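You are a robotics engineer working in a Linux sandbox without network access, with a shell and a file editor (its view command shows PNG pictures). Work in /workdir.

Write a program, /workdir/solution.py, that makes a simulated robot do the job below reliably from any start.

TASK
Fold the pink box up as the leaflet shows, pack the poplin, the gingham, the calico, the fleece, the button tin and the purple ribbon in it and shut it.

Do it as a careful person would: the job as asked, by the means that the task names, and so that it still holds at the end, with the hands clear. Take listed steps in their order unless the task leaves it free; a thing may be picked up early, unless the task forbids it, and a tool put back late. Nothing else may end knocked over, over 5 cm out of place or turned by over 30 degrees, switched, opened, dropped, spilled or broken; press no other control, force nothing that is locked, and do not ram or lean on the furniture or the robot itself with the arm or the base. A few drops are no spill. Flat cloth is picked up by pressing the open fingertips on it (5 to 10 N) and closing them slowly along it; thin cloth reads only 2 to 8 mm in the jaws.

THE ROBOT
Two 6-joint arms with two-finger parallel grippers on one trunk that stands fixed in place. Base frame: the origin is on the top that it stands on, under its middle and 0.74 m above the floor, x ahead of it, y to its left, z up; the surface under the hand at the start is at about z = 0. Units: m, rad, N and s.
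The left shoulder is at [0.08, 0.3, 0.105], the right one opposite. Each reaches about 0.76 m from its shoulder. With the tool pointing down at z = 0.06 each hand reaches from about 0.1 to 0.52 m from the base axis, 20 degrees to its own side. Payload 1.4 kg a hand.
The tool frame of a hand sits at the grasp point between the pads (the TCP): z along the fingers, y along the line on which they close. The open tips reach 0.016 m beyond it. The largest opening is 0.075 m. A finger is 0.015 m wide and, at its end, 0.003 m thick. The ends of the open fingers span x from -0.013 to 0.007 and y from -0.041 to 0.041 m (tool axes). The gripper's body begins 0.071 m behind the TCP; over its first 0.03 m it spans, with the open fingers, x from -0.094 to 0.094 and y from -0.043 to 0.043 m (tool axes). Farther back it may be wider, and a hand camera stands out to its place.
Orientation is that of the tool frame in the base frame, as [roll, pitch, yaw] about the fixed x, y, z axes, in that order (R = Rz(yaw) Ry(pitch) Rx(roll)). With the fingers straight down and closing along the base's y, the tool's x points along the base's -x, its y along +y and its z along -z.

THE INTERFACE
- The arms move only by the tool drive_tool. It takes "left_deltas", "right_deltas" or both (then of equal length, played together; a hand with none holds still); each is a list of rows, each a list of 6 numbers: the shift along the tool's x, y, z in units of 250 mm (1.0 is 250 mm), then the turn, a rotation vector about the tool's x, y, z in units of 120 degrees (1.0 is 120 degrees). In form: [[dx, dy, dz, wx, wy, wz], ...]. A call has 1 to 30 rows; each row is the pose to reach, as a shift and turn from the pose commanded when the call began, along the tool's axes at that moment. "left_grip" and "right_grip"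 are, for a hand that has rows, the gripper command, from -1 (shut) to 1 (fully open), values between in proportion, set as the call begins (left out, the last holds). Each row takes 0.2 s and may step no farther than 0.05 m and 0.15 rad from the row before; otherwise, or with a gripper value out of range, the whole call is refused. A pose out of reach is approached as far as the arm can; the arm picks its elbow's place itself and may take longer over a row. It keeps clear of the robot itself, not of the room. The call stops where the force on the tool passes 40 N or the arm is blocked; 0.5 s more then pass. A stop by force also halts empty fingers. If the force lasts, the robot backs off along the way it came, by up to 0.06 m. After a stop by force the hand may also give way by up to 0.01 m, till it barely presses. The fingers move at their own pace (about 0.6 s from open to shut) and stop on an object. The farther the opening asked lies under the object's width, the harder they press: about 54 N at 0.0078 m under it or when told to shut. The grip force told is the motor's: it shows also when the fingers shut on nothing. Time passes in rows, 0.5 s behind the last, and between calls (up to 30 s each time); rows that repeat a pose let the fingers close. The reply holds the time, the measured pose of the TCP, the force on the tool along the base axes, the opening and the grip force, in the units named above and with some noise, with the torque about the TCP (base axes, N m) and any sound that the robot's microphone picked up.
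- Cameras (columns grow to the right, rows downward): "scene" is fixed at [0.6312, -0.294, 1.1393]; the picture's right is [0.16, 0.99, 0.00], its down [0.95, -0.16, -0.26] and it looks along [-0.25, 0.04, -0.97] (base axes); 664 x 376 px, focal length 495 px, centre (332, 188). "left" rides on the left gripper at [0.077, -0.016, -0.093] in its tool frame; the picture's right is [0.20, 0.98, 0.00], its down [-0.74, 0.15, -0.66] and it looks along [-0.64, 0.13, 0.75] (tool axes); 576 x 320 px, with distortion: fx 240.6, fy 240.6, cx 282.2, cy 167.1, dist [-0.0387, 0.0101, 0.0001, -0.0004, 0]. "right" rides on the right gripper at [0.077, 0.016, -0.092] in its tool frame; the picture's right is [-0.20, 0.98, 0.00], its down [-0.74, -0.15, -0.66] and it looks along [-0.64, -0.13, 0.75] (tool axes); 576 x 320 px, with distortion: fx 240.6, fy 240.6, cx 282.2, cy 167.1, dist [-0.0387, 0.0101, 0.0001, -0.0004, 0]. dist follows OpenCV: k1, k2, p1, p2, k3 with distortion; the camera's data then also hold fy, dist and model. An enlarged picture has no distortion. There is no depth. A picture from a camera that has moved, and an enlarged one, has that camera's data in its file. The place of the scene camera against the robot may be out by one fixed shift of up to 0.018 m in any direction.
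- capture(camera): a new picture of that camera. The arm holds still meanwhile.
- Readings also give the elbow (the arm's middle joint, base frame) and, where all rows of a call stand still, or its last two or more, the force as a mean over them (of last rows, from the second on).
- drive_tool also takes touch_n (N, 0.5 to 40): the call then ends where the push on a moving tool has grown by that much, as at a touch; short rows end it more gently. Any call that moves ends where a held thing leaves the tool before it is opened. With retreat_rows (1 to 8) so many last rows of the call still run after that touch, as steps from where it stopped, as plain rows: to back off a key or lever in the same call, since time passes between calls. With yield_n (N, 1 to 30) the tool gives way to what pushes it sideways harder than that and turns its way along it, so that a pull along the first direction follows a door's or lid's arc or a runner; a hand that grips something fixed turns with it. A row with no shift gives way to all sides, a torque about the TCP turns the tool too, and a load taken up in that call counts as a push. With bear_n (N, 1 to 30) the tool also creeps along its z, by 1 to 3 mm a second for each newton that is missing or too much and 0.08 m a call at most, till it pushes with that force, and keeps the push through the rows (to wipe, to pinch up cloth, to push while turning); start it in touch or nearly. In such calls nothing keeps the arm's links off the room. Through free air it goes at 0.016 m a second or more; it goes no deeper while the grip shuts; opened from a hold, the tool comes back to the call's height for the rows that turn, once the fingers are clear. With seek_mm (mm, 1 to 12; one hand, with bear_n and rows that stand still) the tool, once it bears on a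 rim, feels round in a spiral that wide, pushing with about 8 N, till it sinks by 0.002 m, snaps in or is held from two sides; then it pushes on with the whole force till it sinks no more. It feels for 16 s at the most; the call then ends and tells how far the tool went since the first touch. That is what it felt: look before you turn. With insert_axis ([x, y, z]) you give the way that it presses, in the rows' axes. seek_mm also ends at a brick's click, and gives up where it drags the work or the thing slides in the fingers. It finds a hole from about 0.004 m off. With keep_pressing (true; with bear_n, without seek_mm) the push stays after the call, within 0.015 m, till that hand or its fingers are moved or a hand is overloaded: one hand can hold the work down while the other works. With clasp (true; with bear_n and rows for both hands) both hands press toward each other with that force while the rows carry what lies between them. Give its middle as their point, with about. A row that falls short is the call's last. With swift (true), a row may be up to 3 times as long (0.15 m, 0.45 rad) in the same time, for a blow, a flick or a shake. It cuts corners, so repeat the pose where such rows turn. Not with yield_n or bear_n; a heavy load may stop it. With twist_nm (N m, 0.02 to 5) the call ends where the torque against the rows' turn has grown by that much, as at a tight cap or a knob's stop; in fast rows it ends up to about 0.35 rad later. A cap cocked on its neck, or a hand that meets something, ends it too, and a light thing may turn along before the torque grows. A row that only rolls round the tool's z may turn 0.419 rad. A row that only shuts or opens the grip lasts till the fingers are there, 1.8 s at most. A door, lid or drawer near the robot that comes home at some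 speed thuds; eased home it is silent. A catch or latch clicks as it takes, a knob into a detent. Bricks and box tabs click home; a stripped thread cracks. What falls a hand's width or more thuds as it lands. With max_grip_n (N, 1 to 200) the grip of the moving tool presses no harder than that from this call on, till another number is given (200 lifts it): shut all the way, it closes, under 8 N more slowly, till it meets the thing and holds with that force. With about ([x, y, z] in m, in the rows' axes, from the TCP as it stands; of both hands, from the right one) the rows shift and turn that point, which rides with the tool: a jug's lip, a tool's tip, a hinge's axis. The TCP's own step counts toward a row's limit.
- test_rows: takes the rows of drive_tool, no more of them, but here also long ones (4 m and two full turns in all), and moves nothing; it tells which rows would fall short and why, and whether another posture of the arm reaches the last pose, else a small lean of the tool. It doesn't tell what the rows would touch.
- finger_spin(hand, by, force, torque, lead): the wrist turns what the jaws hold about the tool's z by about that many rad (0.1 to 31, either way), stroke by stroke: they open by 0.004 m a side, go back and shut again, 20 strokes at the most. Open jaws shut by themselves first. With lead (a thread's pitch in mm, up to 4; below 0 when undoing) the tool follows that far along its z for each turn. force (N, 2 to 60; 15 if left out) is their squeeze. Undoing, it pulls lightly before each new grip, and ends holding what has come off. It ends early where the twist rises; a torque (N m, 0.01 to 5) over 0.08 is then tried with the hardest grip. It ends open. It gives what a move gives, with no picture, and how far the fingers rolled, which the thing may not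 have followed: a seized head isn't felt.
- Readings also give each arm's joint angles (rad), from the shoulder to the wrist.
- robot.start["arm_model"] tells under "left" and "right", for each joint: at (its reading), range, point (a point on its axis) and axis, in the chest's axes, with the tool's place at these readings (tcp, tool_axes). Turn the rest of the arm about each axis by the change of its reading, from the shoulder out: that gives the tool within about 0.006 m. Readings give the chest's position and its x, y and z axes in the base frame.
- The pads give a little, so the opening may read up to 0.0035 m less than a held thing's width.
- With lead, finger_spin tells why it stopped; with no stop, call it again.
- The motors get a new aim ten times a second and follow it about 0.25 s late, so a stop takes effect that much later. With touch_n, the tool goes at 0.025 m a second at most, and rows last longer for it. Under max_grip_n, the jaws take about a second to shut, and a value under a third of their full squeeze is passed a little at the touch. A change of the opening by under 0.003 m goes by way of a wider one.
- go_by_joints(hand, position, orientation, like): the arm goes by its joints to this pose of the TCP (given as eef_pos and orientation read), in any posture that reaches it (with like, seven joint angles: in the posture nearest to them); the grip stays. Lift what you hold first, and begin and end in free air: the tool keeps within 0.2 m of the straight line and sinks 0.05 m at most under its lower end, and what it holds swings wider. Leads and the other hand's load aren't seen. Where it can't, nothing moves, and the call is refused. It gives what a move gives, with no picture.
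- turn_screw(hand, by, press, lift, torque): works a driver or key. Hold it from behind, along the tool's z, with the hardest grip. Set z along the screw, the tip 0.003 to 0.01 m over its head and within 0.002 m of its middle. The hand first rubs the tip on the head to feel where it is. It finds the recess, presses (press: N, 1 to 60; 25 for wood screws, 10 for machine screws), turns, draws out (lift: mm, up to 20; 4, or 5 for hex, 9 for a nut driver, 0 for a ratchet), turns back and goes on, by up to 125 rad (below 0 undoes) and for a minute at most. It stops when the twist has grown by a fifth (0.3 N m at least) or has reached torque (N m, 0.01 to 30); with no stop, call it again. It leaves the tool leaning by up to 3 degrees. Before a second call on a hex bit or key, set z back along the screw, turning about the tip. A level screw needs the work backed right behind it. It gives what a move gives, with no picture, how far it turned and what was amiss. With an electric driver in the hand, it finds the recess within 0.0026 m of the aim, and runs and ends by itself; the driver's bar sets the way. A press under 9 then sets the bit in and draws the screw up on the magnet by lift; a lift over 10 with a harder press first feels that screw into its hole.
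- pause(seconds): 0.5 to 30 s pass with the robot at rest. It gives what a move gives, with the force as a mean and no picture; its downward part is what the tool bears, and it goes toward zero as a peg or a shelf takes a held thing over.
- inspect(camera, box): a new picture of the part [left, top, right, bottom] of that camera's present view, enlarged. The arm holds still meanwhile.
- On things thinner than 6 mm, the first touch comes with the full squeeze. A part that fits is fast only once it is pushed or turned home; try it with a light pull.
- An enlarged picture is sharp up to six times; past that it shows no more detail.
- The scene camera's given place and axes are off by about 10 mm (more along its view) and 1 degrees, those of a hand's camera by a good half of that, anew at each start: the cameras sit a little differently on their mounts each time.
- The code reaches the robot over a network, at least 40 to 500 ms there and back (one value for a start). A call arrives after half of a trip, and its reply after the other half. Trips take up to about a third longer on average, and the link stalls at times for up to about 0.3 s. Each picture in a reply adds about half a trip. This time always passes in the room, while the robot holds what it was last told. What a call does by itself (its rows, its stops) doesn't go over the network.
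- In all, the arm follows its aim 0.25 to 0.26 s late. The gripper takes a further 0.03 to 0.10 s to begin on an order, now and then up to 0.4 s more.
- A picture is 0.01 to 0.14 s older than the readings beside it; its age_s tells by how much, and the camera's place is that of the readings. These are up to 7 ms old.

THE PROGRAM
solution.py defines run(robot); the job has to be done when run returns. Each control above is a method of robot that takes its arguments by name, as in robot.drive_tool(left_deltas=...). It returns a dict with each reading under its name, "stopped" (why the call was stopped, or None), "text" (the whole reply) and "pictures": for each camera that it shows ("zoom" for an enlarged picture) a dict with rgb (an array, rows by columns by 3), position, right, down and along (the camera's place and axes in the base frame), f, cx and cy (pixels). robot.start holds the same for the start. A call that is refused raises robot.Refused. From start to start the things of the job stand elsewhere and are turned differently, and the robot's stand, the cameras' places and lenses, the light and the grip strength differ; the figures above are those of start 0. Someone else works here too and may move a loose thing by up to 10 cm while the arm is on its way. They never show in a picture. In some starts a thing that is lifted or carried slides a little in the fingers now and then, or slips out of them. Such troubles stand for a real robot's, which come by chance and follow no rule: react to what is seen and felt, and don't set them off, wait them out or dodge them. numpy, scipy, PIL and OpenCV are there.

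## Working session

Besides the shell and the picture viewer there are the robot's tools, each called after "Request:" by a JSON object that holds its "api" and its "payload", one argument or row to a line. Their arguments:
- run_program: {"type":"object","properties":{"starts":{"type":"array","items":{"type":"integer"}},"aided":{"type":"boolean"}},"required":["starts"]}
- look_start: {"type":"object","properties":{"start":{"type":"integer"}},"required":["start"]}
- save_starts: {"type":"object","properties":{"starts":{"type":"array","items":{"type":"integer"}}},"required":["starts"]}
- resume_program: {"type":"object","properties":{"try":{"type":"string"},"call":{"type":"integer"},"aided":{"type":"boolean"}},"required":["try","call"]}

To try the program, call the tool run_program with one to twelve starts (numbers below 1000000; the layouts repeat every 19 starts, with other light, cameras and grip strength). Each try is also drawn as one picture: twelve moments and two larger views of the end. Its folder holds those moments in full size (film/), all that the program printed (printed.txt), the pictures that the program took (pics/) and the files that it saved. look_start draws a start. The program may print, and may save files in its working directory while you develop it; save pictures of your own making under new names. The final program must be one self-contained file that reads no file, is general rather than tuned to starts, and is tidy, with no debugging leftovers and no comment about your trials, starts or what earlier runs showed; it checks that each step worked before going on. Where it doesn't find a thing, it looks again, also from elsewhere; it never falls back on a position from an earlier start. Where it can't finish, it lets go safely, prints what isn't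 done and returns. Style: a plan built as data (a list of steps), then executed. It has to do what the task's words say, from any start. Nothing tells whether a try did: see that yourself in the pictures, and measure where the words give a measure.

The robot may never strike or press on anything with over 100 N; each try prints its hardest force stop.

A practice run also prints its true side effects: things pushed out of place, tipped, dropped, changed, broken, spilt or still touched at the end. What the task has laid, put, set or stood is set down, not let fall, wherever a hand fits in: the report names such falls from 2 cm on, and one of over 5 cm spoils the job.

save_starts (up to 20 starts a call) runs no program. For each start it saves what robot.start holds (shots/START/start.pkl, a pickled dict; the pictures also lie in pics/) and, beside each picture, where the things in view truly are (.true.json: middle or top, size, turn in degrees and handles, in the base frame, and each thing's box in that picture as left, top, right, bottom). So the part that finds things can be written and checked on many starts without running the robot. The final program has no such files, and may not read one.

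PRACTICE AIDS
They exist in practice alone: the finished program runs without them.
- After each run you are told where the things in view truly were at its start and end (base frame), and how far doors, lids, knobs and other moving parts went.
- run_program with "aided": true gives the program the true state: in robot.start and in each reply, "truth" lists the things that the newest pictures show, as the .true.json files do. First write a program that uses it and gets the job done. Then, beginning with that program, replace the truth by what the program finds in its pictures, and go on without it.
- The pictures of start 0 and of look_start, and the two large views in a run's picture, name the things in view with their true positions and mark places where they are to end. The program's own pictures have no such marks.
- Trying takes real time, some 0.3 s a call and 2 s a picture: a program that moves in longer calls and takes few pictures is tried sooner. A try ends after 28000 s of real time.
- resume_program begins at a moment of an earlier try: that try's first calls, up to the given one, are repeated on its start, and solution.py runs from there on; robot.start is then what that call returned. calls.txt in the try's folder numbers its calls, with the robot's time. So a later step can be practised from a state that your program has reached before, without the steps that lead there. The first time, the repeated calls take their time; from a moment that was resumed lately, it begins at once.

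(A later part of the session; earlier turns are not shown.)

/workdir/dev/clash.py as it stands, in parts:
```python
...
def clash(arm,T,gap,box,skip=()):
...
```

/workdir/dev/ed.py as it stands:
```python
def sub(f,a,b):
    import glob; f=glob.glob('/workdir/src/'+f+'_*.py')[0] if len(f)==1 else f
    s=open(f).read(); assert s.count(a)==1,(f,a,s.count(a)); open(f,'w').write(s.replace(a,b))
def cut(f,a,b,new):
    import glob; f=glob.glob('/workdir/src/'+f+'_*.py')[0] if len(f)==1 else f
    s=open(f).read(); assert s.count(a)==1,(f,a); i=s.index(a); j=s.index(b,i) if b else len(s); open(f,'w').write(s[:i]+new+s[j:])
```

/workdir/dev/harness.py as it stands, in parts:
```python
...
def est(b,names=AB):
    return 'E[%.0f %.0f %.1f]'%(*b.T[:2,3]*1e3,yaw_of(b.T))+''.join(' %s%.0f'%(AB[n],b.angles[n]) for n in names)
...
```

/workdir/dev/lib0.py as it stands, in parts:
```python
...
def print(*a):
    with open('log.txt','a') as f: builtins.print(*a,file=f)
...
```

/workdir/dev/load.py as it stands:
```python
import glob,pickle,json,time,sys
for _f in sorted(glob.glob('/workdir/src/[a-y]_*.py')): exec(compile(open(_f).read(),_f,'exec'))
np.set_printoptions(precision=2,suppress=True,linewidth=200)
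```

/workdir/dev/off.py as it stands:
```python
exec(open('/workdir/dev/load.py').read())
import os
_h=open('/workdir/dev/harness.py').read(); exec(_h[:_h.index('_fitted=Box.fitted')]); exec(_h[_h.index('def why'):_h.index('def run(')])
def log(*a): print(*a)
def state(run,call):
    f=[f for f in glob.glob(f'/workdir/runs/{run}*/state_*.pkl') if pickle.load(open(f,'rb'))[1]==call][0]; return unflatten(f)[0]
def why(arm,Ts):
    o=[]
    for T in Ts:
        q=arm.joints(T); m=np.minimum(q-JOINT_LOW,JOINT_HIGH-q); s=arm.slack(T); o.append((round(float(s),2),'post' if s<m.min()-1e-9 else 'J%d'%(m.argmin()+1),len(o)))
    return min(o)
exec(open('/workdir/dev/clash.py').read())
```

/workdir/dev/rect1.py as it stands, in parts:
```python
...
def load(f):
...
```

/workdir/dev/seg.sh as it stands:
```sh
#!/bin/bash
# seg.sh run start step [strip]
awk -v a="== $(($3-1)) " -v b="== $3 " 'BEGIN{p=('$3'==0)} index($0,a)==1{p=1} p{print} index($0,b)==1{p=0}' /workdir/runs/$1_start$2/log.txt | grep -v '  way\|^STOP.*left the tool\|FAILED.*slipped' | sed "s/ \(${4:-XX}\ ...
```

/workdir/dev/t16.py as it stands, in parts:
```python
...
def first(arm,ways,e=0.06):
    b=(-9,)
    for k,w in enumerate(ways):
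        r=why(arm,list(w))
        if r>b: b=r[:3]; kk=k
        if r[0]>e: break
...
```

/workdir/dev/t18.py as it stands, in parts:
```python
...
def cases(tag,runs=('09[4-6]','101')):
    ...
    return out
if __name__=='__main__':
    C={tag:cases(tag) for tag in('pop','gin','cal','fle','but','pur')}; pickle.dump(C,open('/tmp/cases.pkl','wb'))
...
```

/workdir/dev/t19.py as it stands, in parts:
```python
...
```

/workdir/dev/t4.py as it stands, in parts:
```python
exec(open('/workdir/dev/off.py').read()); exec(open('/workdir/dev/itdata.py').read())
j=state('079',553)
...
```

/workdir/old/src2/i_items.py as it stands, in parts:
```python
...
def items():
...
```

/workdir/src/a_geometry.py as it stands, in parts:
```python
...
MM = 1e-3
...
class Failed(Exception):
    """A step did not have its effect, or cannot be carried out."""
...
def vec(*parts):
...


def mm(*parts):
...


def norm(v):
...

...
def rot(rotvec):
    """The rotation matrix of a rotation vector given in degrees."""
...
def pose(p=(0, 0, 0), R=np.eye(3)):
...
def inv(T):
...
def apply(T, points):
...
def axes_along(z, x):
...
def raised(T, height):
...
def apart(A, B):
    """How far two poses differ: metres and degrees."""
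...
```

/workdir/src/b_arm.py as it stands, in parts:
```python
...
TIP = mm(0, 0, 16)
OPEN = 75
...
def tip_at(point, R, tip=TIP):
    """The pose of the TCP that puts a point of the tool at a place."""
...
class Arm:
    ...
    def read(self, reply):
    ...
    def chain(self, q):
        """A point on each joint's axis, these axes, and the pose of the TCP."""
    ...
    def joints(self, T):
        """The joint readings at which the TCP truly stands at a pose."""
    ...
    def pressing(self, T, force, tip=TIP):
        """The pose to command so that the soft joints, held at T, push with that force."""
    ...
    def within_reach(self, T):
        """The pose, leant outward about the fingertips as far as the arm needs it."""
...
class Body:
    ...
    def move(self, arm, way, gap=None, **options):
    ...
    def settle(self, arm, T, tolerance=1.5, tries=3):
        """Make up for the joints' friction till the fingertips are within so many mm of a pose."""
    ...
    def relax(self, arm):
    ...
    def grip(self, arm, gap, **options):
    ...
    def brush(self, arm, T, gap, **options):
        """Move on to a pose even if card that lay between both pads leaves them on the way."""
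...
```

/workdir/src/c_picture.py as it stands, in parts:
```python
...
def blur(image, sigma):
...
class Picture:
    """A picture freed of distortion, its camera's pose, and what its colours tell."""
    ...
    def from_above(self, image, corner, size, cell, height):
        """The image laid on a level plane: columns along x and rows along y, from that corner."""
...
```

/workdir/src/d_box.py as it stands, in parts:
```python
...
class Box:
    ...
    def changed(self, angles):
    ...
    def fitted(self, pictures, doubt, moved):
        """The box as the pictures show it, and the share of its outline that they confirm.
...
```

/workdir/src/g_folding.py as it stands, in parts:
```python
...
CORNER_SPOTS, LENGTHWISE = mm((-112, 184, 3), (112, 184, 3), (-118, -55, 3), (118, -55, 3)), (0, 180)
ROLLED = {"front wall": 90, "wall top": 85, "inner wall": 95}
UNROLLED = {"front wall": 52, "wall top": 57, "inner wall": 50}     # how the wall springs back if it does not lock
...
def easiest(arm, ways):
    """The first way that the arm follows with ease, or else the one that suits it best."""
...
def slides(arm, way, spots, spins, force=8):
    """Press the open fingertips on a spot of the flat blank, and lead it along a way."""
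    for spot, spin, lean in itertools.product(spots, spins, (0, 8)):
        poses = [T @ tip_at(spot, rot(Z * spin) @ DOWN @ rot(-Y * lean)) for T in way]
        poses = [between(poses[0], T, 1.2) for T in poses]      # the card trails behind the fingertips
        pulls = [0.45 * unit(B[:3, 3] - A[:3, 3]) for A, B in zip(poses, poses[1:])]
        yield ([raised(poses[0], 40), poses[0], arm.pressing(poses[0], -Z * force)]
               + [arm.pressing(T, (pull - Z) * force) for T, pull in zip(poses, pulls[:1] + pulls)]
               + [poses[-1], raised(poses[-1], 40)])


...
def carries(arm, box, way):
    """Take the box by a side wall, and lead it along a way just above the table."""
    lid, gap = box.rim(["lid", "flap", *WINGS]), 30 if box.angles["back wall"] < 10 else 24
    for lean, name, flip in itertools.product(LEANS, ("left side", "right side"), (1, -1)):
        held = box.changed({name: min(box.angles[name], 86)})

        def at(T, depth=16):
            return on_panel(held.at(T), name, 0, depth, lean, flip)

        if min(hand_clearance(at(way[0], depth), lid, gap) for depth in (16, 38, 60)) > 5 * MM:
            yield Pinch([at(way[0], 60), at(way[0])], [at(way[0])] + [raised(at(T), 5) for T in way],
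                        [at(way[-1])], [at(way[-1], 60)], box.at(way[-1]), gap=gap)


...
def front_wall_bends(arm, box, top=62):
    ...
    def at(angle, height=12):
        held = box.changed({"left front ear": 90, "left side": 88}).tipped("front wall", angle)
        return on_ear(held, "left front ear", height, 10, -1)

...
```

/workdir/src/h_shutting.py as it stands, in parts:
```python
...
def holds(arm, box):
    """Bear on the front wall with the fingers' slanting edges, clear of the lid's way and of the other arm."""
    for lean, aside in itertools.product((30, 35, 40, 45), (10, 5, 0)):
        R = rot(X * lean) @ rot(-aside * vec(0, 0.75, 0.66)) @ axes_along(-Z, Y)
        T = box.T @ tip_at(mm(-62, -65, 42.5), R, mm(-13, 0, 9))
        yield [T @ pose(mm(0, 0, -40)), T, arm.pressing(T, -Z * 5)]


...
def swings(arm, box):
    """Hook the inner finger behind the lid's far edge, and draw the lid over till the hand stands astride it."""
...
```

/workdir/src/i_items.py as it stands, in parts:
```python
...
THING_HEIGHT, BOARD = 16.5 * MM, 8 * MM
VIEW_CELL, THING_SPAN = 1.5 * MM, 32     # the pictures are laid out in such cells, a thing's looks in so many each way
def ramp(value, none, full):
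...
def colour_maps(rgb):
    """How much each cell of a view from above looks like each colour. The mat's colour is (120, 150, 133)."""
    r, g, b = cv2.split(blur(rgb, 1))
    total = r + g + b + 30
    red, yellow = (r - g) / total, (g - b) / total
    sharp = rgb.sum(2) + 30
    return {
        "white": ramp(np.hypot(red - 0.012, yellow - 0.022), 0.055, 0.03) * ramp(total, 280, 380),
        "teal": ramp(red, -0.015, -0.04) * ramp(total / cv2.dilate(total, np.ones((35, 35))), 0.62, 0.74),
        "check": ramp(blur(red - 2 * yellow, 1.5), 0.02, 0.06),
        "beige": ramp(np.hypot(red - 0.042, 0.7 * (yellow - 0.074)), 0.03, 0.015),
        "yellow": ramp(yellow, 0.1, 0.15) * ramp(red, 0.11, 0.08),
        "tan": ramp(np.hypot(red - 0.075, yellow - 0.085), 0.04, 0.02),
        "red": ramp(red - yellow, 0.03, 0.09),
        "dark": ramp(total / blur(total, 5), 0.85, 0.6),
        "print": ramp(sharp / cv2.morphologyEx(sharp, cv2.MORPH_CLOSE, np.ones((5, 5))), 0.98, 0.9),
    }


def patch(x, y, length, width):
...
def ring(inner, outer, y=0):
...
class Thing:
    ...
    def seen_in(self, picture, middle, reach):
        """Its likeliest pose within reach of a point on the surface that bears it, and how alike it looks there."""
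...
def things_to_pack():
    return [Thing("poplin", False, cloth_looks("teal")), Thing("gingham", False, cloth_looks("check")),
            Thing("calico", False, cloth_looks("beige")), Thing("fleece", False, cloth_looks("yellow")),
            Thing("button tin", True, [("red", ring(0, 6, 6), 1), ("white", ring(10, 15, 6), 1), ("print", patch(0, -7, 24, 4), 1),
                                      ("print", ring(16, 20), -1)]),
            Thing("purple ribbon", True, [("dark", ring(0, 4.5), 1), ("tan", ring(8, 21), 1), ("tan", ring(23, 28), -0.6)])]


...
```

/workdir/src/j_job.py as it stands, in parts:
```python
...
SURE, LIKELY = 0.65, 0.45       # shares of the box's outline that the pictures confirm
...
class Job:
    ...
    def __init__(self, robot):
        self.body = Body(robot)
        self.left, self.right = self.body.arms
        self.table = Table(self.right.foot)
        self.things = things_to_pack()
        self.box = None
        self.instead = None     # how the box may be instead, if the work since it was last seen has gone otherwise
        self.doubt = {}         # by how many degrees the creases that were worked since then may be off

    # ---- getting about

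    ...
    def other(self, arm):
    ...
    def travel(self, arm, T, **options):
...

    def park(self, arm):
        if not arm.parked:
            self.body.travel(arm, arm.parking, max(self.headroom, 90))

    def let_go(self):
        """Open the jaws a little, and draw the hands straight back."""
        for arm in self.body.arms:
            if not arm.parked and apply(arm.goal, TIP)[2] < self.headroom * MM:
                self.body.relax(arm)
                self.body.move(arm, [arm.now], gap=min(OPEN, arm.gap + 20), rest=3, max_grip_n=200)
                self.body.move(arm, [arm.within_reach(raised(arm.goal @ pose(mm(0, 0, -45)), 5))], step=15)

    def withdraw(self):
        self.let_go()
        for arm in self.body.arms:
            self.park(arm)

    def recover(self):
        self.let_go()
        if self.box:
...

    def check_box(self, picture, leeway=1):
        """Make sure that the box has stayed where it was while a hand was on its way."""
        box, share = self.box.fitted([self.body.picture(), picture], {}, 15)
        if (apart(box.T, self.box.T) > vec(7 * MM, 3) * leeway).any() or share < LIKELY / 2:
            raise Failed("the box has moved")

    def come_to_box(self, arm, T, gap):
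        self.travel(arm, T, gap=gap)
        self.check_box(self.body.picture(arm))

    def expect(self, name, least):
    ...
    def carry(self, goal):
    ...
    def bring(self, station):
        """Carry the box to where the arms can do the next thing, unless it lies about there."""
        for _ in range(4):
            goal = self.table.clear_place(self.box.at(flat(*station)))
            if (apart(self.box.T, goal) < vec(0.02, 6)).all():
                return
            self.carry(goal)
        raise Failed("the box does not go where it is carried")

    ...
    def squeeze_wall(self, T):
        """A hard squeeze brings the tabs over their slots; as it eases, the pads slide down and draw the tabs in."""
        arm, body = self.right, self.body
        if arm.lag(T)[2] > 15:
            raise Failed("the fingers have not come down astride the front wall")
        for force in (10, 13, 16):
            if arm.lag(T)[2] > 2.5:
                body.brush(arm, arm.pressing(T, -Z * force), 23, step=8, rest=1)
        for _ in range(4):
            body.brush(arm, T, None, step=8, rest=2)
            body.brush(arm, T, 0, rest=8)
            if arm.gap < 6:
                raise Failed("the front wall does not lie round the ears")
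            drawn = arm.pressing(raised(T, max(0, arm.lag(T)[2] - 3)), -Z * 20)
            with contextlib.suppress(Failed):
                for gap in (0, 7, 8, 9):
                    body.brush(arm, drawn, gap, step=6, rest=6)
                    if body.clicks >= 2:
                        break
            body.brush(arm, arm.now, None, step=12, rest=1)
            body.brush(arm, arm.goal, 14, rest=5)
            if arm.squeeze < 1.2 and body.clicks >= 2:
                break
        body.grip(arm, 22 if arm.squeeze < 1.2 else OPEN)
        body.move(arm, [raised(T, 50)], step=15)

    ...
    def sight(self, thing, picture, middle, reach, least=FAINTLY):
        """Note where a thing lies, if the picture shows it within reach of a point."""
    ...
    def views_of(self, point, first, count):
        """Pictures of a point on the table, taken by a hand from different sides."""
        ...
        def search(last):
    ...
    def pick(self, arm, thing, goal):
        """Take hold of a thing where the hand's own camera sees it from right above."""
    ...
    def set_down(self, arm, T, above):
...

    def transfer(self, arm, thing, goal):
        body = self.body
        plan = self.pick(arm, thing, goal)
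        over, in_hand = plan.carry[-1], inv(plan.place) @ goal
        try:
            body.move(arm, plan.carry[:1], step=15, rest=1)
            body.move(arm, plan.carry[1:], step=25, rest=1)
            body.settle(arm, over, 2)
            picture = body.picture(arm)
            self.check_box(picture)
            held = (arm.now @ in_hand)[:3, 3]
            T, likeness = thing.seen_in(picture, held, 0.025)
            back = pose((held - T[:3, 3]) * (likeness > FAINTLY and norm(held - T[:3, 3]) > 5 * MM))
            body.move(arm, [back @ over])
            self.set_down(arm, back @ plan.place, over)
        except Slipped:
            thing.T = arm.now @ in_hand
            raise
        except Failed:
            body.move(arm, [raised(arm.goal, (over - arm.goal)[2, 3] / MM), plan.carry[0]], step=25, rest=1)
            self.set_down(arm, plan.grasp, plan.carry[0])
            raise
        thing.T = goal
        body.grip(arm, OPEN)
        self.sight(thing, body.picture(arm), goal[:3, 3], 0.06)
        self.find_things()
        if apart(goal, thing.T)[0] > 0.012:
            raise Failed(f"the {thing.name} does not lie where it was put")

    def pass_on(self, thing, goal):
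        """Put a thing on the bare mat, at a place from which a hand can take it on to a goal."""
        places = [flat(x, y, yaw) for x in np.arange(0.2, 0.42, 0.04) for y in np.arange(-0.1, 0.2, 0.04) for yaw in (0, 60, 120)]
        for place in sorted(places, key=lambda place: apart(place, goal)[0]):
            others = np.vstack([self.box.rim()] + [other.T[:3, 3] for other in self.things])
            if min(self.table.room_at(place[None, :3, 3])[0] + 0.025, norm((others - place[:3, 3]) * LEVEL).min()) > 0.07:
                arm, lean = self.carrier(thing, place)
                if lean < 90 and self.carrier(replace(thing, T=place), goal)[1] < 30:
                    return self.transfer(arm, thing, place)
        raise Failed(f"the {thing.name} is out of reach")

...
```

View /tmp/s.png

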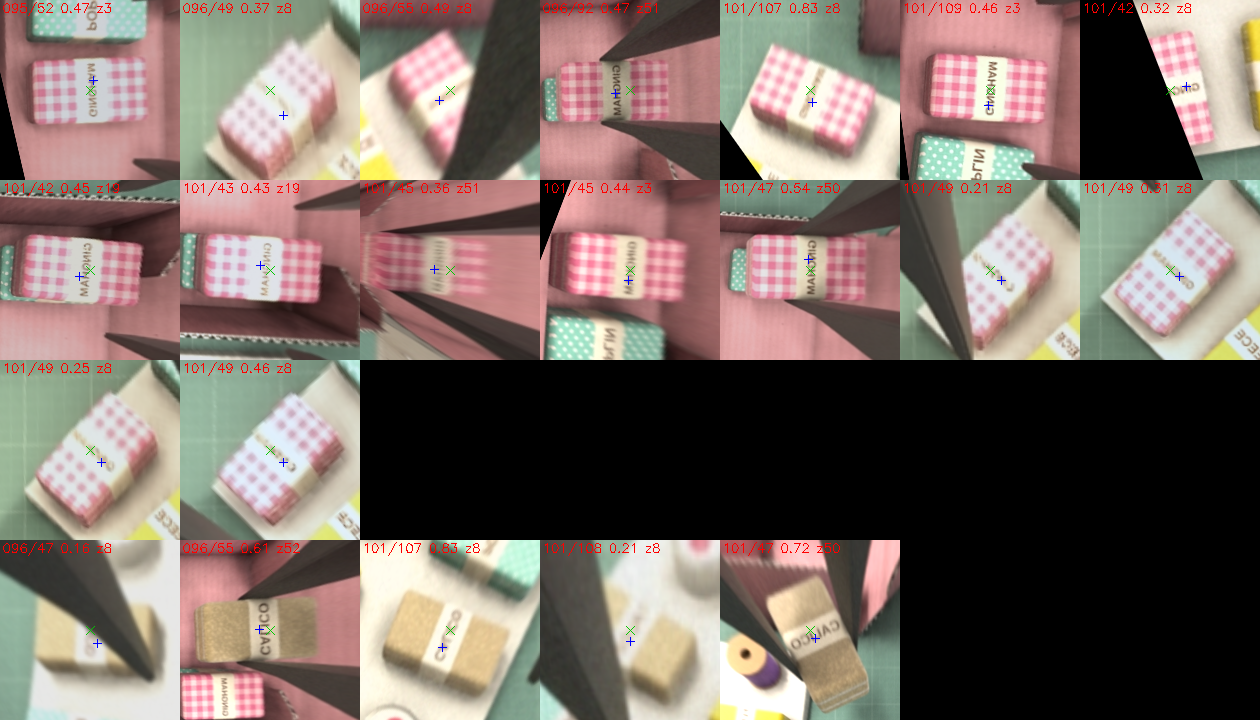

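```bash
cd /workdir && cat > /tmp/e.py <<'EOF'
import sys; sys.path.insert(0,'dev')
from ed import *
sub('i','''    sharp = rgb.sum(2) + 30
''','''    sharp = rgb.sum(2) + 30
    mottled = cv2.medianBlur(abs(red - blur(red, 2)), 5)
''')
sub('i','''        "check": ramp(blur(red - 2 * yellow, 1.5), 0.02, 0.06),
''','''        "check": ramp(blur(red - 2 * yellow, 1.5), 0.02, 0.06) * ramp(blur(mottled, 1), 0, 0.003),
''')
sub('i','''np.ones((5, 5))), 0.98, 0.9),
''','''np.ones((5, 5))), 0.98, 0.9),
        "edge": ramp(cv2.morphologyEx(sharp, cv2.MORPH_GRADIENT, np.ones((3, 3))) / sharp, 0.02, 0.1),
''')
sub('i','''("print", ring(16, 20), -1)]),''','''("edge", ring(19.5, 23), 1)]),''')
EOF
python3 /tmp/e.py; cat > dev/t20.py <<'EOF'
exec(open('/workdir/dev/load.py').read())
C=pickle.load(open('/tmp/cases.pkl','rb')); TH={t.name[:3]:t for t in things_to_pack()}; out={}
for tag in sys.argv[1:]:
    c=[]
    for f,name,p,middle,T,l,tc,ty in C[tag]:
        T2,l2=TH[tag].seen_in(Picture(p),middle,.025); c.append((f,name,p,middle,T2,l2,tc,ty,l,norm((T[:3,3]-tc)[:2])))
    out[tag]=[x[:8] for x in c]
    print(tag,'false',np.array([(x[8],x[5]) for x in c if x[9]>.035]).T.round(2))
    for kind,sel in(('board',lambda z:.006<z<.01),('box',lambda z:z<.006 or .01<z<.03),('hand',lambda z:z>.03)):
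        s=[x for x in c if sel(x[3][2]) and x[9]<.035]; e=np.array([norm((x[4][:3,3]-x[6])[:2])*1e3 for x in s])
        print(tag,kind,len(e),'err',np.sort(e)[::-1][:8].round(0),'med %.1f'%np.median(e),'like',np.sort([x[5] for x in s])[:6],'med %.2f'%np.median([x[5] for x in s]),'was',np.sort([x[8] for x in s])[:4])
pickle.dump(out,open('/tmp/cases2.pkl','wb'))
EOF
python3 dev/t20.py but gin
```

```text
but false [[0.32 0.25 0.24 0.18 0.22 0.29 0.21 0.25 0.25 0.29 0.28 0.2  0.23 0.32 0.24 0.27 0.23 0.33 0.36 0.22 0.2  0.25 0.29 0.22]
 [0.36 0.27 0.16 0.15 0.23 0.27 0.22 0.28 0.24 0.35 0.24 0.17 0.27 0.29 0.23 0.32 0.22 0.37 0.23 0.15 0.11 0.26 0.28 0.17]]
but board 53 err [14. 14. 13. 13. 12. 12.  5.  4.] med 1.4 like [0.16 0.21 0.25 0.27 0.3  0.31] med 0.76 was [0.36 0.36 0.37 0.4 ]
but box 28 err [5. 5. 5. 4. 4. 4. 4. 3.] med 2.3 like [0.49 0.66 0.67 0.68 0.71 0.77] med 0.83 was [0.52 0.54 0.63 0.65]
but hand 26 err [12. 11.  9.  8.  8.  6.  5.  5.] med 3.6 like [0.62 0.63 0.64 0.64 0.66 0.68] med 0.74 was [0.43 0.43 0.48 0.49]
gin false []
gin board 59 err [19. 12. 11. 11. 10. 10.  8.  6.] med 2.7 like [0.2  0.21 0.24 0.29 0.32 0.32] med 0.84 was [0.19 0.21 0.25 0.27]
gin box 25 err [8. 8. 7. 7. 7. 7. 6. 6.] med 4.5 like [0.39 0.47 0.48 0.5  0.5  0.5 ] med 0.54 was [0.32 0.4  0.41 0.42]
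gin hand 25 err [10. 10.  4.  4.  4.  4.  3.  3.] med 2.1 like [0.43 0.44 0.45 0.48 0.5  0.5 ] med 0.56 was [0.36 0.4  0.42 0.43]
```

```bash
cd /workdir && sed -i "s#/tmp/cases.pkl#/tmp/cases2.pkl#" dev/t19.py && python3 dev/t19.py but 10:30 && cp /tmp/s.png /tmp/a.png && cat > /tmp/g.py <<'EOF'
exec(open('/workdir/dev/load.py').read())
C=[x for x in pickle.load(open('/tmp/cases2.pkl','rb'))['gin'] if (x[3][2]<.006 or .01<x[3][2]<.03)]
C.sort(key=lambda x:-norm((x[4][:3,3]-x[6])[:2])); A=[];B=[]
for f,name,p,middle,T,l,tc,ty in C[:7]:
    pic=Picture(p); h=.0675; corner=tc[:2]-h
    rgb=pic.from_above(pic.balanced,corner,np.int32([90,90]),VIEW_CELL,middle[2]+THING_HEIGHT); m=colour_maps(rgb)
    im=cv2.resize(np.clip(rgb,0,255).astype(np.uint8)[...,::-1],(180,180)); cv2.drawMarker(im,tuple(np.int32((T[:2,3]-corner)/VIEW_CELL*2)),(255,0,0),0,8); cv2.drawMarker(im,(90,90),(0,200,0),1,8)
    A.append(im); B.append(cv2.resize(np.uint8(255*np.dstack([m['white'],m['white'],m['check']])),(180,180)))
cv2.imwrite('/tmp/s.png',np.vstack([cv2.imread('/tmp/a.png')[:180],np.hstack(A),np.hstack(B)]))
EOF
python3 /tmp/g.py
```

```text
(no output)
```

View /tmp/s.png

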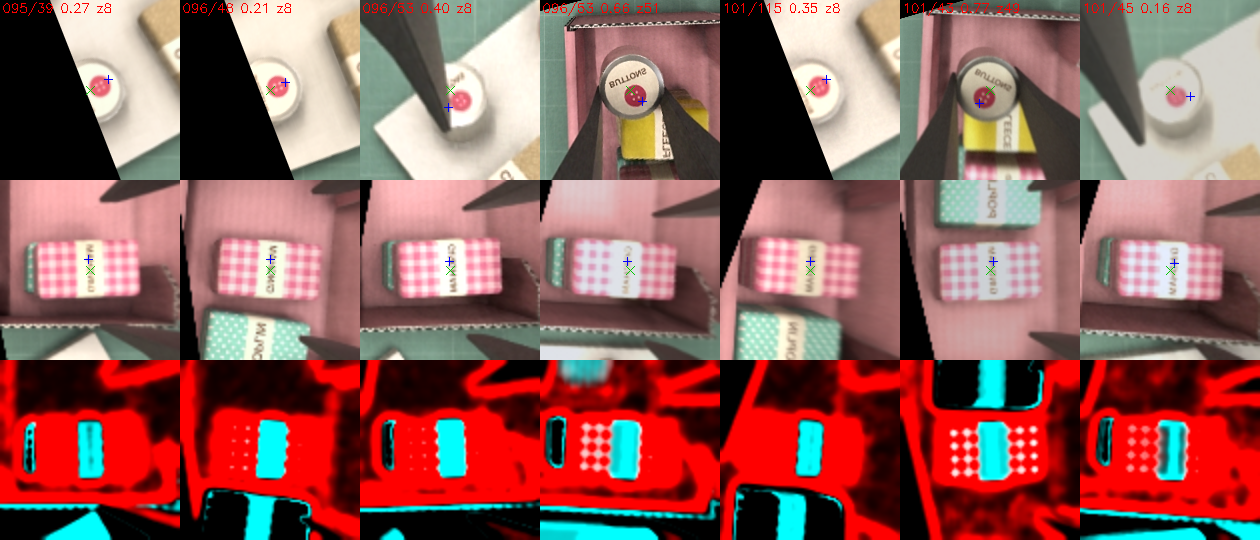

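```bash
cd /workdir && cat > /tmp/e.py <<'EOF'
import sys; sys.path.insert(0,'dev')
from ed import *
sub('i','''    mottled = cv2.medianBlur(abs(red - blur(red, 2)), 5)
''','''    mottled = cv2.erode(blur(abs(red - blur(red, 1.5)), 1.5), np.ones((5, 5)))
''')
sub('i','ramp(blur(mottled, 1), 0, 0.003)','ramp(mottled, 0.0003, 0.0035)')
sub('i','''[("red", ring(0, 6, 6), 1), ("white", ring(10, 15, 6), 1), ("print", patch(0, -7, 24, 4), 1),
                                      ("edge", ring(19.5, 23), 1)]),''','''[("red", ring(0, 6, 6), 1), ("red", ring(10, 15, 6), -1), ("white", ring(10, 15, 6), 1),
                                       ("print", patch(0, -7, 24, 4), 1), ("edge", ring(19.5, 23), 1)]),''')
EOF
python3 /tmp/e.py; python3 dev/t20.py but gin; grep -n "47" runs/101_start47/log.txt | grep "tip" | sed -n '/ 78[4-9] \| 79[0-3] /p' | cut -c1-120; sed -n 784,794p runs/101_start47/calls.txt | cut -c1-200; cat src/f_table.py
```

```text
but false [[0.32 0.25 0.24 0.18 0.22 0.29 0.21 0.25 0.25 0.29 0.28 0.2  0.23 0.32 0.24 0.27 0.23 0.33 0.36 0.22 0.2  0.25 0.29 0.22]
 [0.25 0.19 0.1  0.1  0.16 0.21 0.13 0.16 0.14 0.22 0.17 0.1  0.16 0.22 0.11 0.18 0.14 0.27 0.18 0.09 0.07 0.18 0.22 0.11]]
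but board 53 err [14. 14. 13. 13. 12.  5.  4.  4.] med 1.4 like [0.16 0.21 0.25 0.27 0.3  0.3 ] med 0.76 was [0.36 0.36 0.37 0.4 ]
but box 28 err [5. 5. 5. 4. 4. 4. 3. 3.] med 2.3 like [0.49 0.66 0.67 0.68 0.71 0.76] med 0.83 was [0.52 0.54 0.63 0.65]
but hand 26 err [12. 11.  9.  8.  8.  6.  5.  5.] med 3.6 like [0.62 0.63 0.64 0.64 0.66 0.68] med 0.74 was [0.43 0.43 0.48 0.49]
gin false []
gin board 59 err [19. 14. 11. 11. 10. 10.  8.  7.] med 2.7 like [0.2  0.21 0.24 0.26 0.29 0.32] med 0.84 was [0.19 0.21 0.25 0.27]
gin box 25 err [6. 5. 4. 4. 4. 4. 4. 4.] med 1.9 like [0.46 0.58 0.59 0.6  0.62 0.64] med 0.68 was [0.32 0.4  0.41 0.42]
gin hand 25 err [12. 10.  6.  5.  3.  3.  3.  3.] med 2.4 like [0.46 0.54 0.54 0.55 0.56 0.57] med 0.65 was [0.36 0.4  0.42 0.43]
784 1720.6 s drive_tool
785 1722.0 s pause
786 1722.4 s capture
787 1723.0 s capture
788 1730.4 s drive_tool
789 1735.1 s drive_tool
790 1736.5 s pause
791 1736.9 s capture
792 1737.5 s capture
793 1739.6 s drive_tool
794 1741.5 s drive_tool
# ---------------------------------------------------------------- the table

def smoothed(mask, gaps, specks):
    """A mask without gaps and without specks narrower than so many cells."""
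    return grow(~grow(~grow(mask, gaps), gaps + specks - 1), specks)


class Table:
    """Where the green mat has been seen bare, and where the table ends ahead of the robot."""

    def __init__(self, foot):
        self.foot = foot
        self.bare = norm((MAP - foot) * LEVEL) < 0.11
        self.edge = self.clearance = None

    def update(self, pictures, box):
        under_box = np.zeros(self.bare.shape, np.uint8)
        for name, frame in box.frames().items():
            if name and frame[2, 2] > 0.99:
                corners = (apply(frame, PANELS[name].outline)[:, :2] - MAP_CORNER) / MAP_CELL
                cv2.fillPoly(under_box, [np.int32(16 * corners)], 1, shift=4)
        for picture in pictures:
            self.bare |= smoothed((picture.mapped(picture.mat) > 0.4) | grow(under_box, 3), 3, 13)
        bare = smoothed(self.bare, 7, 1)
        ahead = abs(MAP[:, 0, 1] - self.foot[1]) < 0.25
        self.edge = self.edge or np.median((MAP[..., 0] * bare)[ahead].max(1))
        free = bare | (MAP[..., 0] > self.edge - 0.03)
        inside, outside = (cv2.distanceTransform(np.uint8(mask), cv2.DIST_L2, 5) for mask in (free, ~free))
        self.clearance = (inside - outside) * MAP_CELL

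    def room_at(self, points):
        return sample(self.clearance, (points[..., :2] - MAP_CORNER) / MAP_CELL)

    def clearing(self, boxes, touches=()):
        """The least shift, and its cost, that keeps the boxes on the table and clear of things, and the touches in reach."""
        shifts = mm(*itertools.product(range(-120, 121, 5), range(-200, 151, 5), [0]))
        crowding, trouble = np.zeros((2, len(shifts)))
        for box in boxes:
            rim = box.rim()
            crowding = np.maximum(crowding, 0.018 - self.room_at(rim[rim[:, 2] < 0.025][::2] + shifts[:, None]).min(1))
            trouble = np.maximum(trouble, (apply(box.T, BALANCE) + shifts)[:, 0] - (self.edge - 0.045))
        for point in touches:
            ahead, from_foot = (point + shifts)[:, 0], norm((point + shifts - self.foot) * LEVEL)
            trouble = np.max([trouble, 0.23 - from_foot, 0.19 - ahead, ahead - (self.edge - 0.05)], 0)
        cost = norm(shifts * (3, 1, 0)) + 10 * crowding + 30 * trouble
        return pose(shifts[cost.argmin()]), cost.min()

    def clear_place(self, box):
        return self.clearing([box])[0] @ box.T

    def way(self, box, goal, share=1):
        """Clear poses that lead the box to a goal, or that share of the way toward it."""
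        return [box.T] + [self.clear_place(box.at(between(box.T, goal, t))) for t in np.linspace(0, share, 7)[1:]]
```

View /workdir/runs/101_start47/film.png

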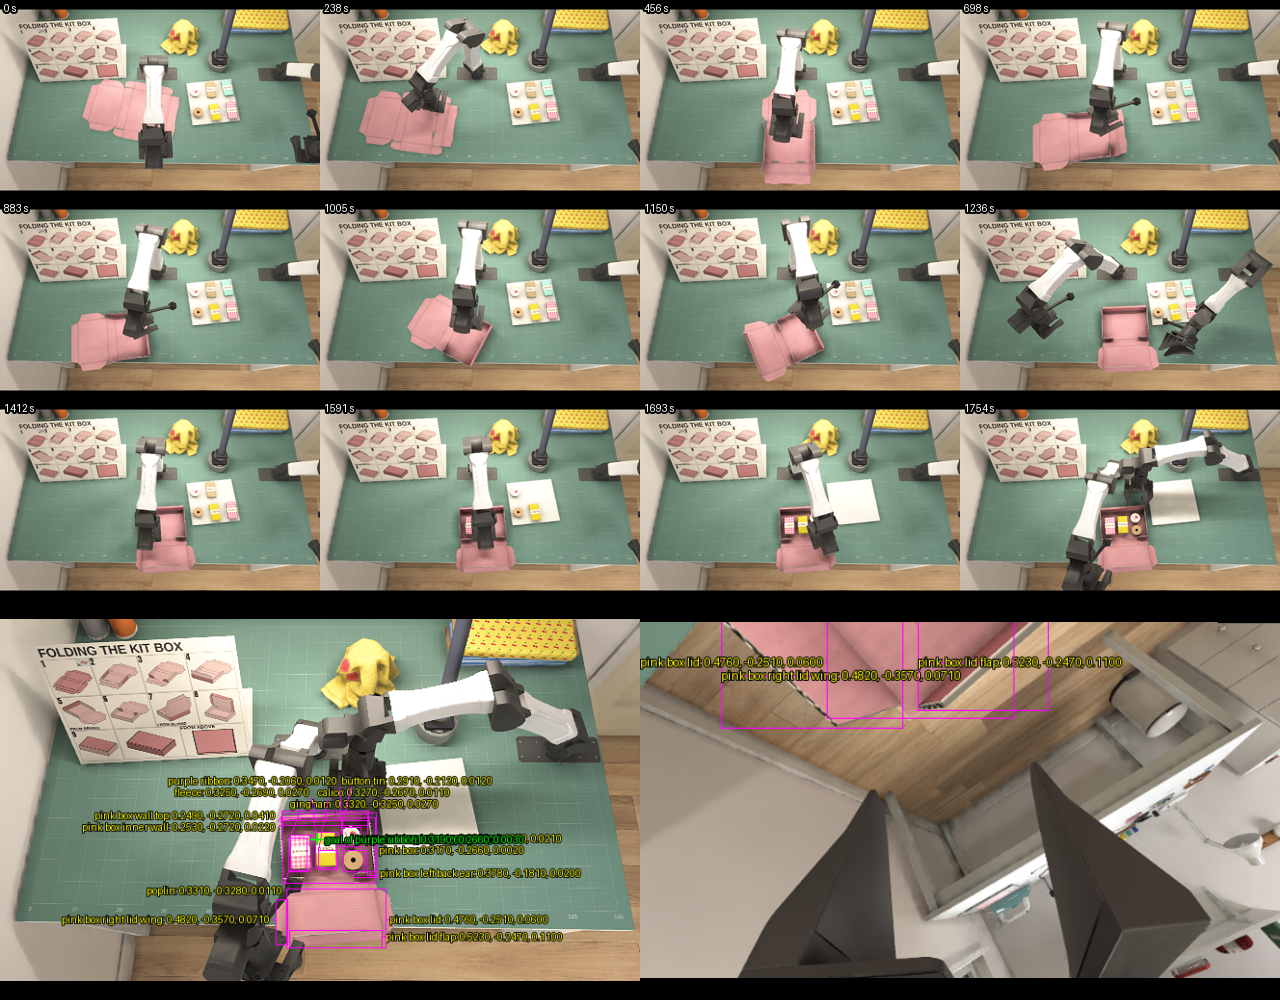

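```bash
cd /workdir && cat > dev/t21.py <<'EOF'
exec(open('/workdir/dev/off.py').read())
import re
def segd(p,a,b):
    t=np.clip((p-a)@(b-a)/((b-a)@(b-a)),0,1); return norm(p-a-t[:,None]*(b-a))
def parts(arm,T):
    pts=arm.chain(arm.joints(T))[0]; cy=-18 if arm.side=='left' else 18
    return {'upper':(pts[1],pts[2],.04),'fore':(pts[2],pts[3],.04),'wrist':(pts[3],pts[4],.035),'motor':(apply(T,mm(-44,0,-166)),apply(T,mm(-44,0,-80)),.045),'cam':(apply(T,mm(-20,0,-118)),apply(T,mm(88,cy,-108)),.02),'fing':(apply(T,mm(-30,0,-60)),apply(T,mm(0,0,0)),.03)}
def dist(job,L,R):
    A,B=parts(job.left,L),parts(job.right,R)
    return min((round(1e3*(segd(np.linspace(a[0],a[1],9),b[0],b[1]).min()-a[2]-b[2])),m,n) for m,a in A.items() for n,b in B.items())
def hold(box,lean,aside,x,spin=0):
    R = rot(Z*spin)@rot(X * lean) @ rot(-aside * vec(0, 0.75, 0.66)) @ axes_along(-Z, Y)
    return box.T @ tip_at(mm(x, -65, 42.5), R, mm(-13, 0, 9))
if __name__=='__main__':
  for r in ('101_start47','101_start107','101_start108','101_start57'):
    call=int(re.search(r'== 22 .* call (\d+)',open(f'runs/{r}/log.txt').read())[1]); job=state(r,call); b=job.box
    sw=easiest(job.right,swings(job.right,b)); h=easiest(job.left,holds(job.left,b))
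    print(r,est(b,[]),[dist(job,T,sw[0]) for T in h[:2]],[dist(job,h[1],T)[0] for T in sw],min(dist(job,h[1],T) for T in sw))
    if r=='101_start47':
        print({k:(v[0],v[1]) for k,v in parts(job.left,h[1]).items()}); print({k:(v[0],v[1]) for k,v in parts(job.right,sw[0]).items()})
        for lean,aside,x in itertools.product((20,30),(10,20,30),(-62,-75)):
            T=hold(b,lean,aside,x); print(lean,aside,x,why(job.left,[T,T@pose(mm(0,0,-40))]),min(dist(job,T,S) for S in sw),min(clash(job.left,T,50,b.changed({'back wall':88,'lid':l}),('wall top','front wall','inner wall','left front ear')) for l in(30,40,50,57)))
EOF
python3 dev/t21.py
```

```text
101_start47 E[309 -267 -86.0] [(36, 'motor', 'upper'), (36, 'motor', 'upper')] [36, 36, 37, 37, 38, 38, 39, 39, 40, 40, 41, 41, 42, 42, 43, 42] (36, 'motor', 'upper')
{'upper': (array([0.06, 0.28, 0.1 ]), array([0.09, 0.07, 0.27])), 'fore': (array([0.09, 0.07, 0.27]), array([ 0.12, -0.18,  0.26])), 'wrist': (array([ 0.12, -0.18,  0.26]), array([ 0.12, -0.2 ,  0.19])), 'motor': (array([ 0.13, -0.19,  0.18]), array([ 0.17, -0.2 ,  0.1 ])), 'cam': (array([ 0.17, -0.2 ,  0.15]), array([ 0.27, -0.19,  0.19])), 'fing': (array([ 0.19, -0.2 ,  0.09]), array([ 0.25, -0.21,  0.06]))}
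{'upper': (array([ 0.08, -0.3 ,  0.1 ]), array([ 0.25, -0.35,  0.3 ])), 'fore': (array([ 0.25, -0.35,  0.3 ]), array([ 0.49, -0.4 ,  0.37])), 'wrist': (array([ 0.49, -0.4 ,  0.37]), array([ 0.52, -0.41,  0.3 ])), 'motor': (array([ 0.5 , -0.41,  0.3 ]), array([ 0.54, -0.39,  0.23])), 'cam': (array([ 0.51, -0.39,  0.25]), array([ 0.42, -0.33,  0.21])), 'fing': (array([ 0.54, -0.38,  0.2 ]), array([ 0.54, -0.36,  0.14]))}
20 10 -62 (0.23, 'J3', 1) (42, 'motor', 'upper') [(7, 'FL', 'finger'), (8, 'LS', 'finger')]
20 10 -75 (0.24, 'J6', 0) (55, 'motor', 'upper') [(-2, 'LS', 'finger'), (8, 'FL', 'finger')]
20 20 -62 (0.07, 'J6', 0) (62, 'motor', 'upper') [(5, 'LS', 'finger'), (8, 'FL', 'finger')]
20 20 -75 (0.07, 'J6', 0) (74, 'motor', 'upper') [(-2, 'LS', 'finger'), (9, 'FL', 'finger')]
20 30 -62 (-0.09, 'J6', 0) (79, 'motor', 'upper') [(1, 'LS', 'finger'), (5, 'LW', 'finger')]
20 30 -75 (-0.1, 'J6', 0) (90, 'motor', 'upper') [(-3, 'LS', 'finger'), (9, 'LID', 'camera')]
30 10 -62 (0.26, 'J6', 0) (36, 'motor', 'upper') [(8, 'LS', 'finger'), (10, 'FL', 'finger')]
30 10 -75 (0.26, 'J6', 0) (49, 'motor', 'upper') [(-2, 'LS', 'finger'), (14, 'FL', 'finger')]
30 20 -62 (0.07, 'J6', 0) (57, 'motor', 'upper') [(5, 'LS', 'finger'), (8, 'FL', 'finger')]
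30 20 -75 (0.07, 'J6', 0) (69, 'motor', 'upper') [(-2, 'LS', 'finger'), (15, 'FL', 'finger')]
30 30 -62 (-0.12, 'J6', 0) (75, 'motor', 'upper') [(1, 'LS', 'finger'), (9, 'FL', 'finger')]
30 30 -75 (-0.12, 'J6', 0) (87, 'motor', 'upper') [(-3, 'LS', 'finger'), (13, 'LW', 'finger')]
101_start107 E[314 -253 -86.1] [(49, 'motor', 'upper'), (49, 'motor', 'upper')] [49, 49, 49, 50, 50, 51, 51, 52, 53, 54, 55, 55, 56, 56, 56, 55] (49, 'motor', 'upper')
101_start108 E[309 -221 -85.8] [(74, 'motor', 'upper'), (74, 'motor', 'upper')] [74, 74, 75, 75, 76, 77, 77, 78, 79, 79, 80, 81, 81, 81, 81, 81] (74, 'motor', 'upper')
101_start57 E[307 -184 -85.8] [(107, 'motor', 'upper'), (107, 'motor', 'upper')] [107, 108, 108, 109, 109, 110, 111, 112, 112, 113, 114, 115, 115, 115, 115, 109] (107, 'motor', 'upper')
```

```bash
cd /workdir && cat > /tmp/e.py <<'EOF'
import sys; sys.path.insert(0,'dev')
from ed import *
sub('h','''    for lean, aside in itertools.product((30, 35, 40, 45), (10, 5, 0)):
        R = rot(X * lean) @ rot(-aside * vec(0, 0.75, 0.66)) @ axes_along(-Z, Y)
        T = box.T @ tip_at(mm(-62, -65, 42.5), R, mm(-13, 0, 9))
''','''    cramped = np.interp(box.T[1, 3], (-0.265, -0.22), (1, 0))
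    for lean, aside in itertools.product((30, 35, 40, 45), vec(10, 8, 5, 0) + 9 * cramped):
        R = rot(X * lean) @ rot(-aside * vec(0, 0.75, 0.66)) @ axes_along(-Z, Y)
        T = box.T @ tip_at(mm(-62 - 2 * cramped, -65, 42.5), R, mm(-13, 0, 9))
''')
sub('g','''        yield ([raised(poses[0], 40), poses[0], arm.pressing(poses[0], -Z * force)]
''','''        yield ([raised(poses[0], height) for height in (40, 10, 5)]
               + [arm.pressing(poses[0], -Z * force * share) for share in (0, 0.5, 1)]
''')
cut('j','    def park(self, arm):','    def withdraw','''    def park(self, arm):
        """Take an arm aside; if it does not get there, the other one, which may be in its way, goes first."""
        for mover in (arm, self.other(arm), arm):
            if not arm.parked:
                with contextlib.suppress(Failed):
                    self.body.travel(mover, mover.parking, max(self.headroom, 90))
        if not arm.parked:
            raise Failed(f"the {arm.side} arm is blocked")

    def let_go(self):
        """Open the jaws a little, and draw the hands straight back as far as they go."""
        for arm in self.body.arms:
            if not arm.parked and apply(arm.goal, TIP)[2] < self.headroom * MM:
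                self.body.relax(arm)
                with contextlib.suppress(Failed):
                    self.body.brush(arm, arm.now, min(OPEN, arm.gap + 20), rest=3, max_grip_n=200)
                    self.body.move(arm, [arm.within_reach(raised(arm.goal @ pose(mm(0, 0, -45)), 5))], step=15)

''')
sub('j','''        self.doubt = {}         # by how many degrees the creases that were worked since then may be off
''','''        self.doubt = {}         # by how many degrees the creases that were worked since then may be off
        self.glimpse = pose()   # where the box seemed to be when a hand last came to it
''')
cut('j','    def check_box','    def come_to_box','''    def check_box(self, picture, leeway=1):
        """Make sure that the box has not moved while a hand was on its way; a small offset seen twice is the view's."""
        box, share = self.box.fitted([self.body.picture(), picture], {}, 15)
        if (apart(box.T, self.glimpse) < vec(3 * MM, 1)).all():
            leeway = 2.5
        self.glimpse = box.T
        if (apart(box.T, self.box.T) > vec(7 * MM, 3) * leeway).any() or share < LIKELY / 2:
            raise Failed("the box has moved")

''')
sub('j','''        for _ in range(4):
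            body.brush(arm, T, None, step=8, rest=2)''','''        for gaps in ((0, 7, 8), (0, 7, 8), (0, 7, 8, 9), (0, 7, 8, 9), (0, 7, 8, 9)):
            body.brush(arm, T, None, step=8, rest=2)''')
sub('j','for gap in (0, 7, 8, 9):','for gap in gaps:')
cut('j','    def transfer(self','    def pass_on','''    def transfer(self, arm, thing, goal):
        """Carry a thing to a goal, or put it back if the box has moved meanwhile."""
        body = self.body
        plan = self.pick(arm, thing, goal)
        over = plan.carry[-1]
        try:
            body.move(arm, plan.carry[:1], step=15, rest=1)
            body.move(arm, plan.carry[1:], step=25, rest=1)
            body.settle(arm, over, 2)
            self.check_box(body.picture(arm))
            self.set_down(arm, plan.place, over)
        except Slipped:
            thing.T = arm.now @ inv(plan.place) @ goal
            raise
        except Failed:
            body.move(arm, [raised(arm.goal, (over - arm.goal)[2, 3] / MM), plan.carry[0]], step=25, rest=1)
            self.set_down(arm, plan.grasp, plan.carry[0])
            raise
        thing.T = goal
        body.grip(arm, OPEN)
        for picture in itertools.chain([body.picture(arm)], self.views_of(goal[:3, 3], 0, 2)):
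            self.sight(thing, picture, goal[:3, 3], 0.06)
            if thing.found and apart(goal, thing.T)[0] < 0.014:
                return
        raise Failed(f"the {thing.name} does not lie where it was put")

''')
EOF
python3 /tmp/e.py; S='LBE\|RBE'; for s in 5 6; do dev/seg.sh 101 111 $s "$S" | grep -v 'chk\|grip r' | sed 's/ gap [^ ]*//' | cut -c1-130; done | tail -32; grep 'cal ' runs/101_start111/log.txt; grep -B3 'FAILED 561' runs/101_start41/log.txt | cut -c1-150; grep -B12 'FAILED 585' runs/101_start49/log.txt | sed 's/ \(LS\|RS\|LFE\|RFE\|FW\|WT\|IW\|LBE\|RBE\)[0-9]*//g'| cut -c1-150
```

```text
== 4 fold the right side up call 218 t 347.1
   . 223 pinch r tip (104 -1 20) lag (2 -1 2) F (-0 0 -0) T[422 -331 91.0 0] RS89 RFE-14
   . 224 pinch r tip (103 -0 19) lag (1 -0 1) F (0 0 0) T[422 -330 92.0 0] RS86 RFE-14
   . 225 pinch r tip (38 106 22) lag (0 0 -0) F (0 -1 -0) T[391 -364 139.0 1] RS85 RFE-14
   . 226 pinch r tip (103 0 19) lag (0 0 1) F (0 0 1) T[391 -364 139.0 0] RS86 RFE-14
   . 228 pinch r tip (105 2 60) lag (-0 2 -2) F (1 0 -1) T[391 -364 139.0 0] RS86 RFE-14
 fit 232 0.86 d1/0.0 E[381 -356 137.8] | T[391 -364 139.0 0] LS89 RS86 RFE-14
   . 237 pinch r tip (103 -1 18) lag (1 -1 1) F (1 -0 1) T[391 -364 139.0 0] RS86 RFE-14
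   . 238 pinch r tip (102 -2 18) lag (-0 -2 1) F (-0 -0 0) T[391 -364 139.0 0] RS86 RFE-14
   . 239 pinch r tip (69 119 23) lag (-1 -1 1) F (0 0 -2) T[364 -400 -174.0 1] RS85 RFE-14
   . 240 pinch r tip (102 -0 19) lag (-1 -0 1) F (-1 -0 0) T[363 -400 -174.0 0] RS86 RFE-14
   . 242 pinch r tip (105 -0 60) lag (-0 -0 -1) F (1 -1 -2) T[363 -400 -174.0 0] RS86 RFE-14
 fit 247 0.73 d3/0.2 E[351 -393 -174.8] | T[363 -400 -174.0 0] LS89 RS86 LFE-15 RFE-14
   . 253 pinch r tip (115 -104 18) lag (0 -1 2) F (1 0 0) T[363 -400 -174.0 0] RS86 LFE-15 RFE-14
   . 254 pinch r tip (114 -104 18) lag (-0 -1 2) F (0 0 0) T[364 -399 -174.0 0] RS87 LFE-15 RFE-20
   . 256 pinch r tip (83 -28 19) lag (-2 5 7) F (-0 -1 7) T[364 -404 -173.0 0] LS89 RS88 RFE150
   . 258 pinch r tip (65 -64 20) lag (-0 1 2) F (-0 0 -0) T[361 -402 -174.0 0] RS87 LFE-15 RFE94
   . 260 pinch r tip (68 -65 57) lag (0 -0 -2) F (0 -0 -2) T[361 -402 -174.0 0] RS87 LFE-15 RFE90
 fit 264 0.78 d3/0.3 E[348 -395 -175.2] RFE87 | T[361 -402 -174.0 0] LS89 RS87 LFE-15 RFE90
== 5 turn the right front ear in call 265 t 435.3
== 5 turn the right front ear in call 265 t 435.3
   . 270 pinch r tip (-113 -103 19) lag (-0 1 3) F (0 -1 1) T[361 -402 -174.0 0] LS89 LFE-15 RFE90
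   . 271 pinch r tip (-113 -103 17) lag (-0 1 1) F (-1 -0 1) T[361 -402 -174.0 0] LS88 LFE-16 RFE90
   . 273 pinch r tip (-79 -31 19) lag (6 6 11) F (0 -1 4) T[362 -416 -170.0 0] LS86 LFE144 RFE90
   . 275 pinch r tip (-67 -64 20) lag (-1 1 1) F (-1 1 1) T[365 -409 -171.0 0] LS87 LFE92 RFE90
   . 277 pinch r tip (-67 -64 55) lag (1 1 -3) F (2 1 -0) T[365 -409 -171.0 0] LS87 LFE86 RFE90
 fit 281 0.78 d8/3.5 E[353 -402 -171.7] LFE88 | T[365 -409 -171.0 0] LS87 RS87 LFE86 RFE90
== 6 turn the left front ear in call 282 t 474.6
 cal right 10 [-20.5  15.9  -2.   -0.   -0.4  -0.    0.   -0.3  -0.6  -2.1   2.6  -3.6  -1.1  -4.   -5.4  -0.3  -0.5  -0.2] rms 4.18
 cal left 10 [ 7.9 13.8  0.2 -0.2 -0.9 -0.5  0.   0.5 -0.1  3.1  1.2 -1.5  4.2 -0.5 -2.9 -0.6  0.2 -0.1] rms 0.83
   . 557 transfer r tip (-177 106 58) lag (1 -0 2) F (2 -0 -1) gap 43.5/22.2 T[304 -176 -87.0 0] LS89 LFE90 LBE89 BW33 LW50 FL89
   . 558 transfer r tip (57 6 57) lag (-1 1 1) F (0 1 -0) gap 42.9/24.5 T[305 -183 -91.0 0] LS89 RS89 LFE90 FW89 WT89 IW90 LBE89 BW33
  chk 561 0.77 d6/4.0 E[305 -187 -90.5] | T[305 -183 -91.0 0] LS89 RS89 LFE90 FW89 WT89 IW90 LBE89 RBE89 BW33
FAILED 561 check_box the box has moved
   . 571 grip r tip (-175 -15 12) lag (-0 1 0) F (-0 0 0) gap 43.6/23.0 T[317 -201 -86.0 0] LW50
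   . 572 transfer r tip (-173 -17 52) lag (1 -0 -3) F (-0 -0 -1) gap 43.6/23.0 T[317 -201 -86.0 0] LW50
STOP 573 stopped in row 9 (right hand): the held thing left the tool; the commanded pose is now the measured one
FAILED 573 move_together something has slipped from the jaws
   . 573 transfer r tip (-96 -6 56) lag (0 0 0) F (-1 0 -0) gap 10.3/0.0 T[322 -231 -87.0 0] BW34 LW50
   . 574 let_go r tip (-95 -7 56) lag (1 -1 -0) F (1 -1 -0) gap 30.8/0.0 T[322 -231 -87.0 0] BW34 LW50
   . 575 let_go r tip (-94 -8 103) lag (1 -2 -3) F (-0 -1 -1) gap 30.8/0.1 T[322 -231 -87.0 0] BW34 LW50
 fit 579 0.86 d32/1.2 E[316 -235 -87.4] BW34 | T[322 -231 -87.0 0] BW34 RW51
  way carries right 2 0.32
  chk 583 0.79 d2/0.2 E[318 -232 -87.7] | T[322 -231 -87.0 0] BW34 LW50
   . 584 pinch r tip (-105 -1 49) lag (-3 -1 32) F (1 -0 16) gap 24.2/0.1 T[322 -231 -87.0 0] BW34 LW50
   . 585 pinch r tip (-110 1 52) lag (-7 1 35) F (-0 0 18) gap 0.0/36.2 T[322 -231 -87.0 0] BW34 LW50
FAILED 585 pinch the jaws have missed the card
```

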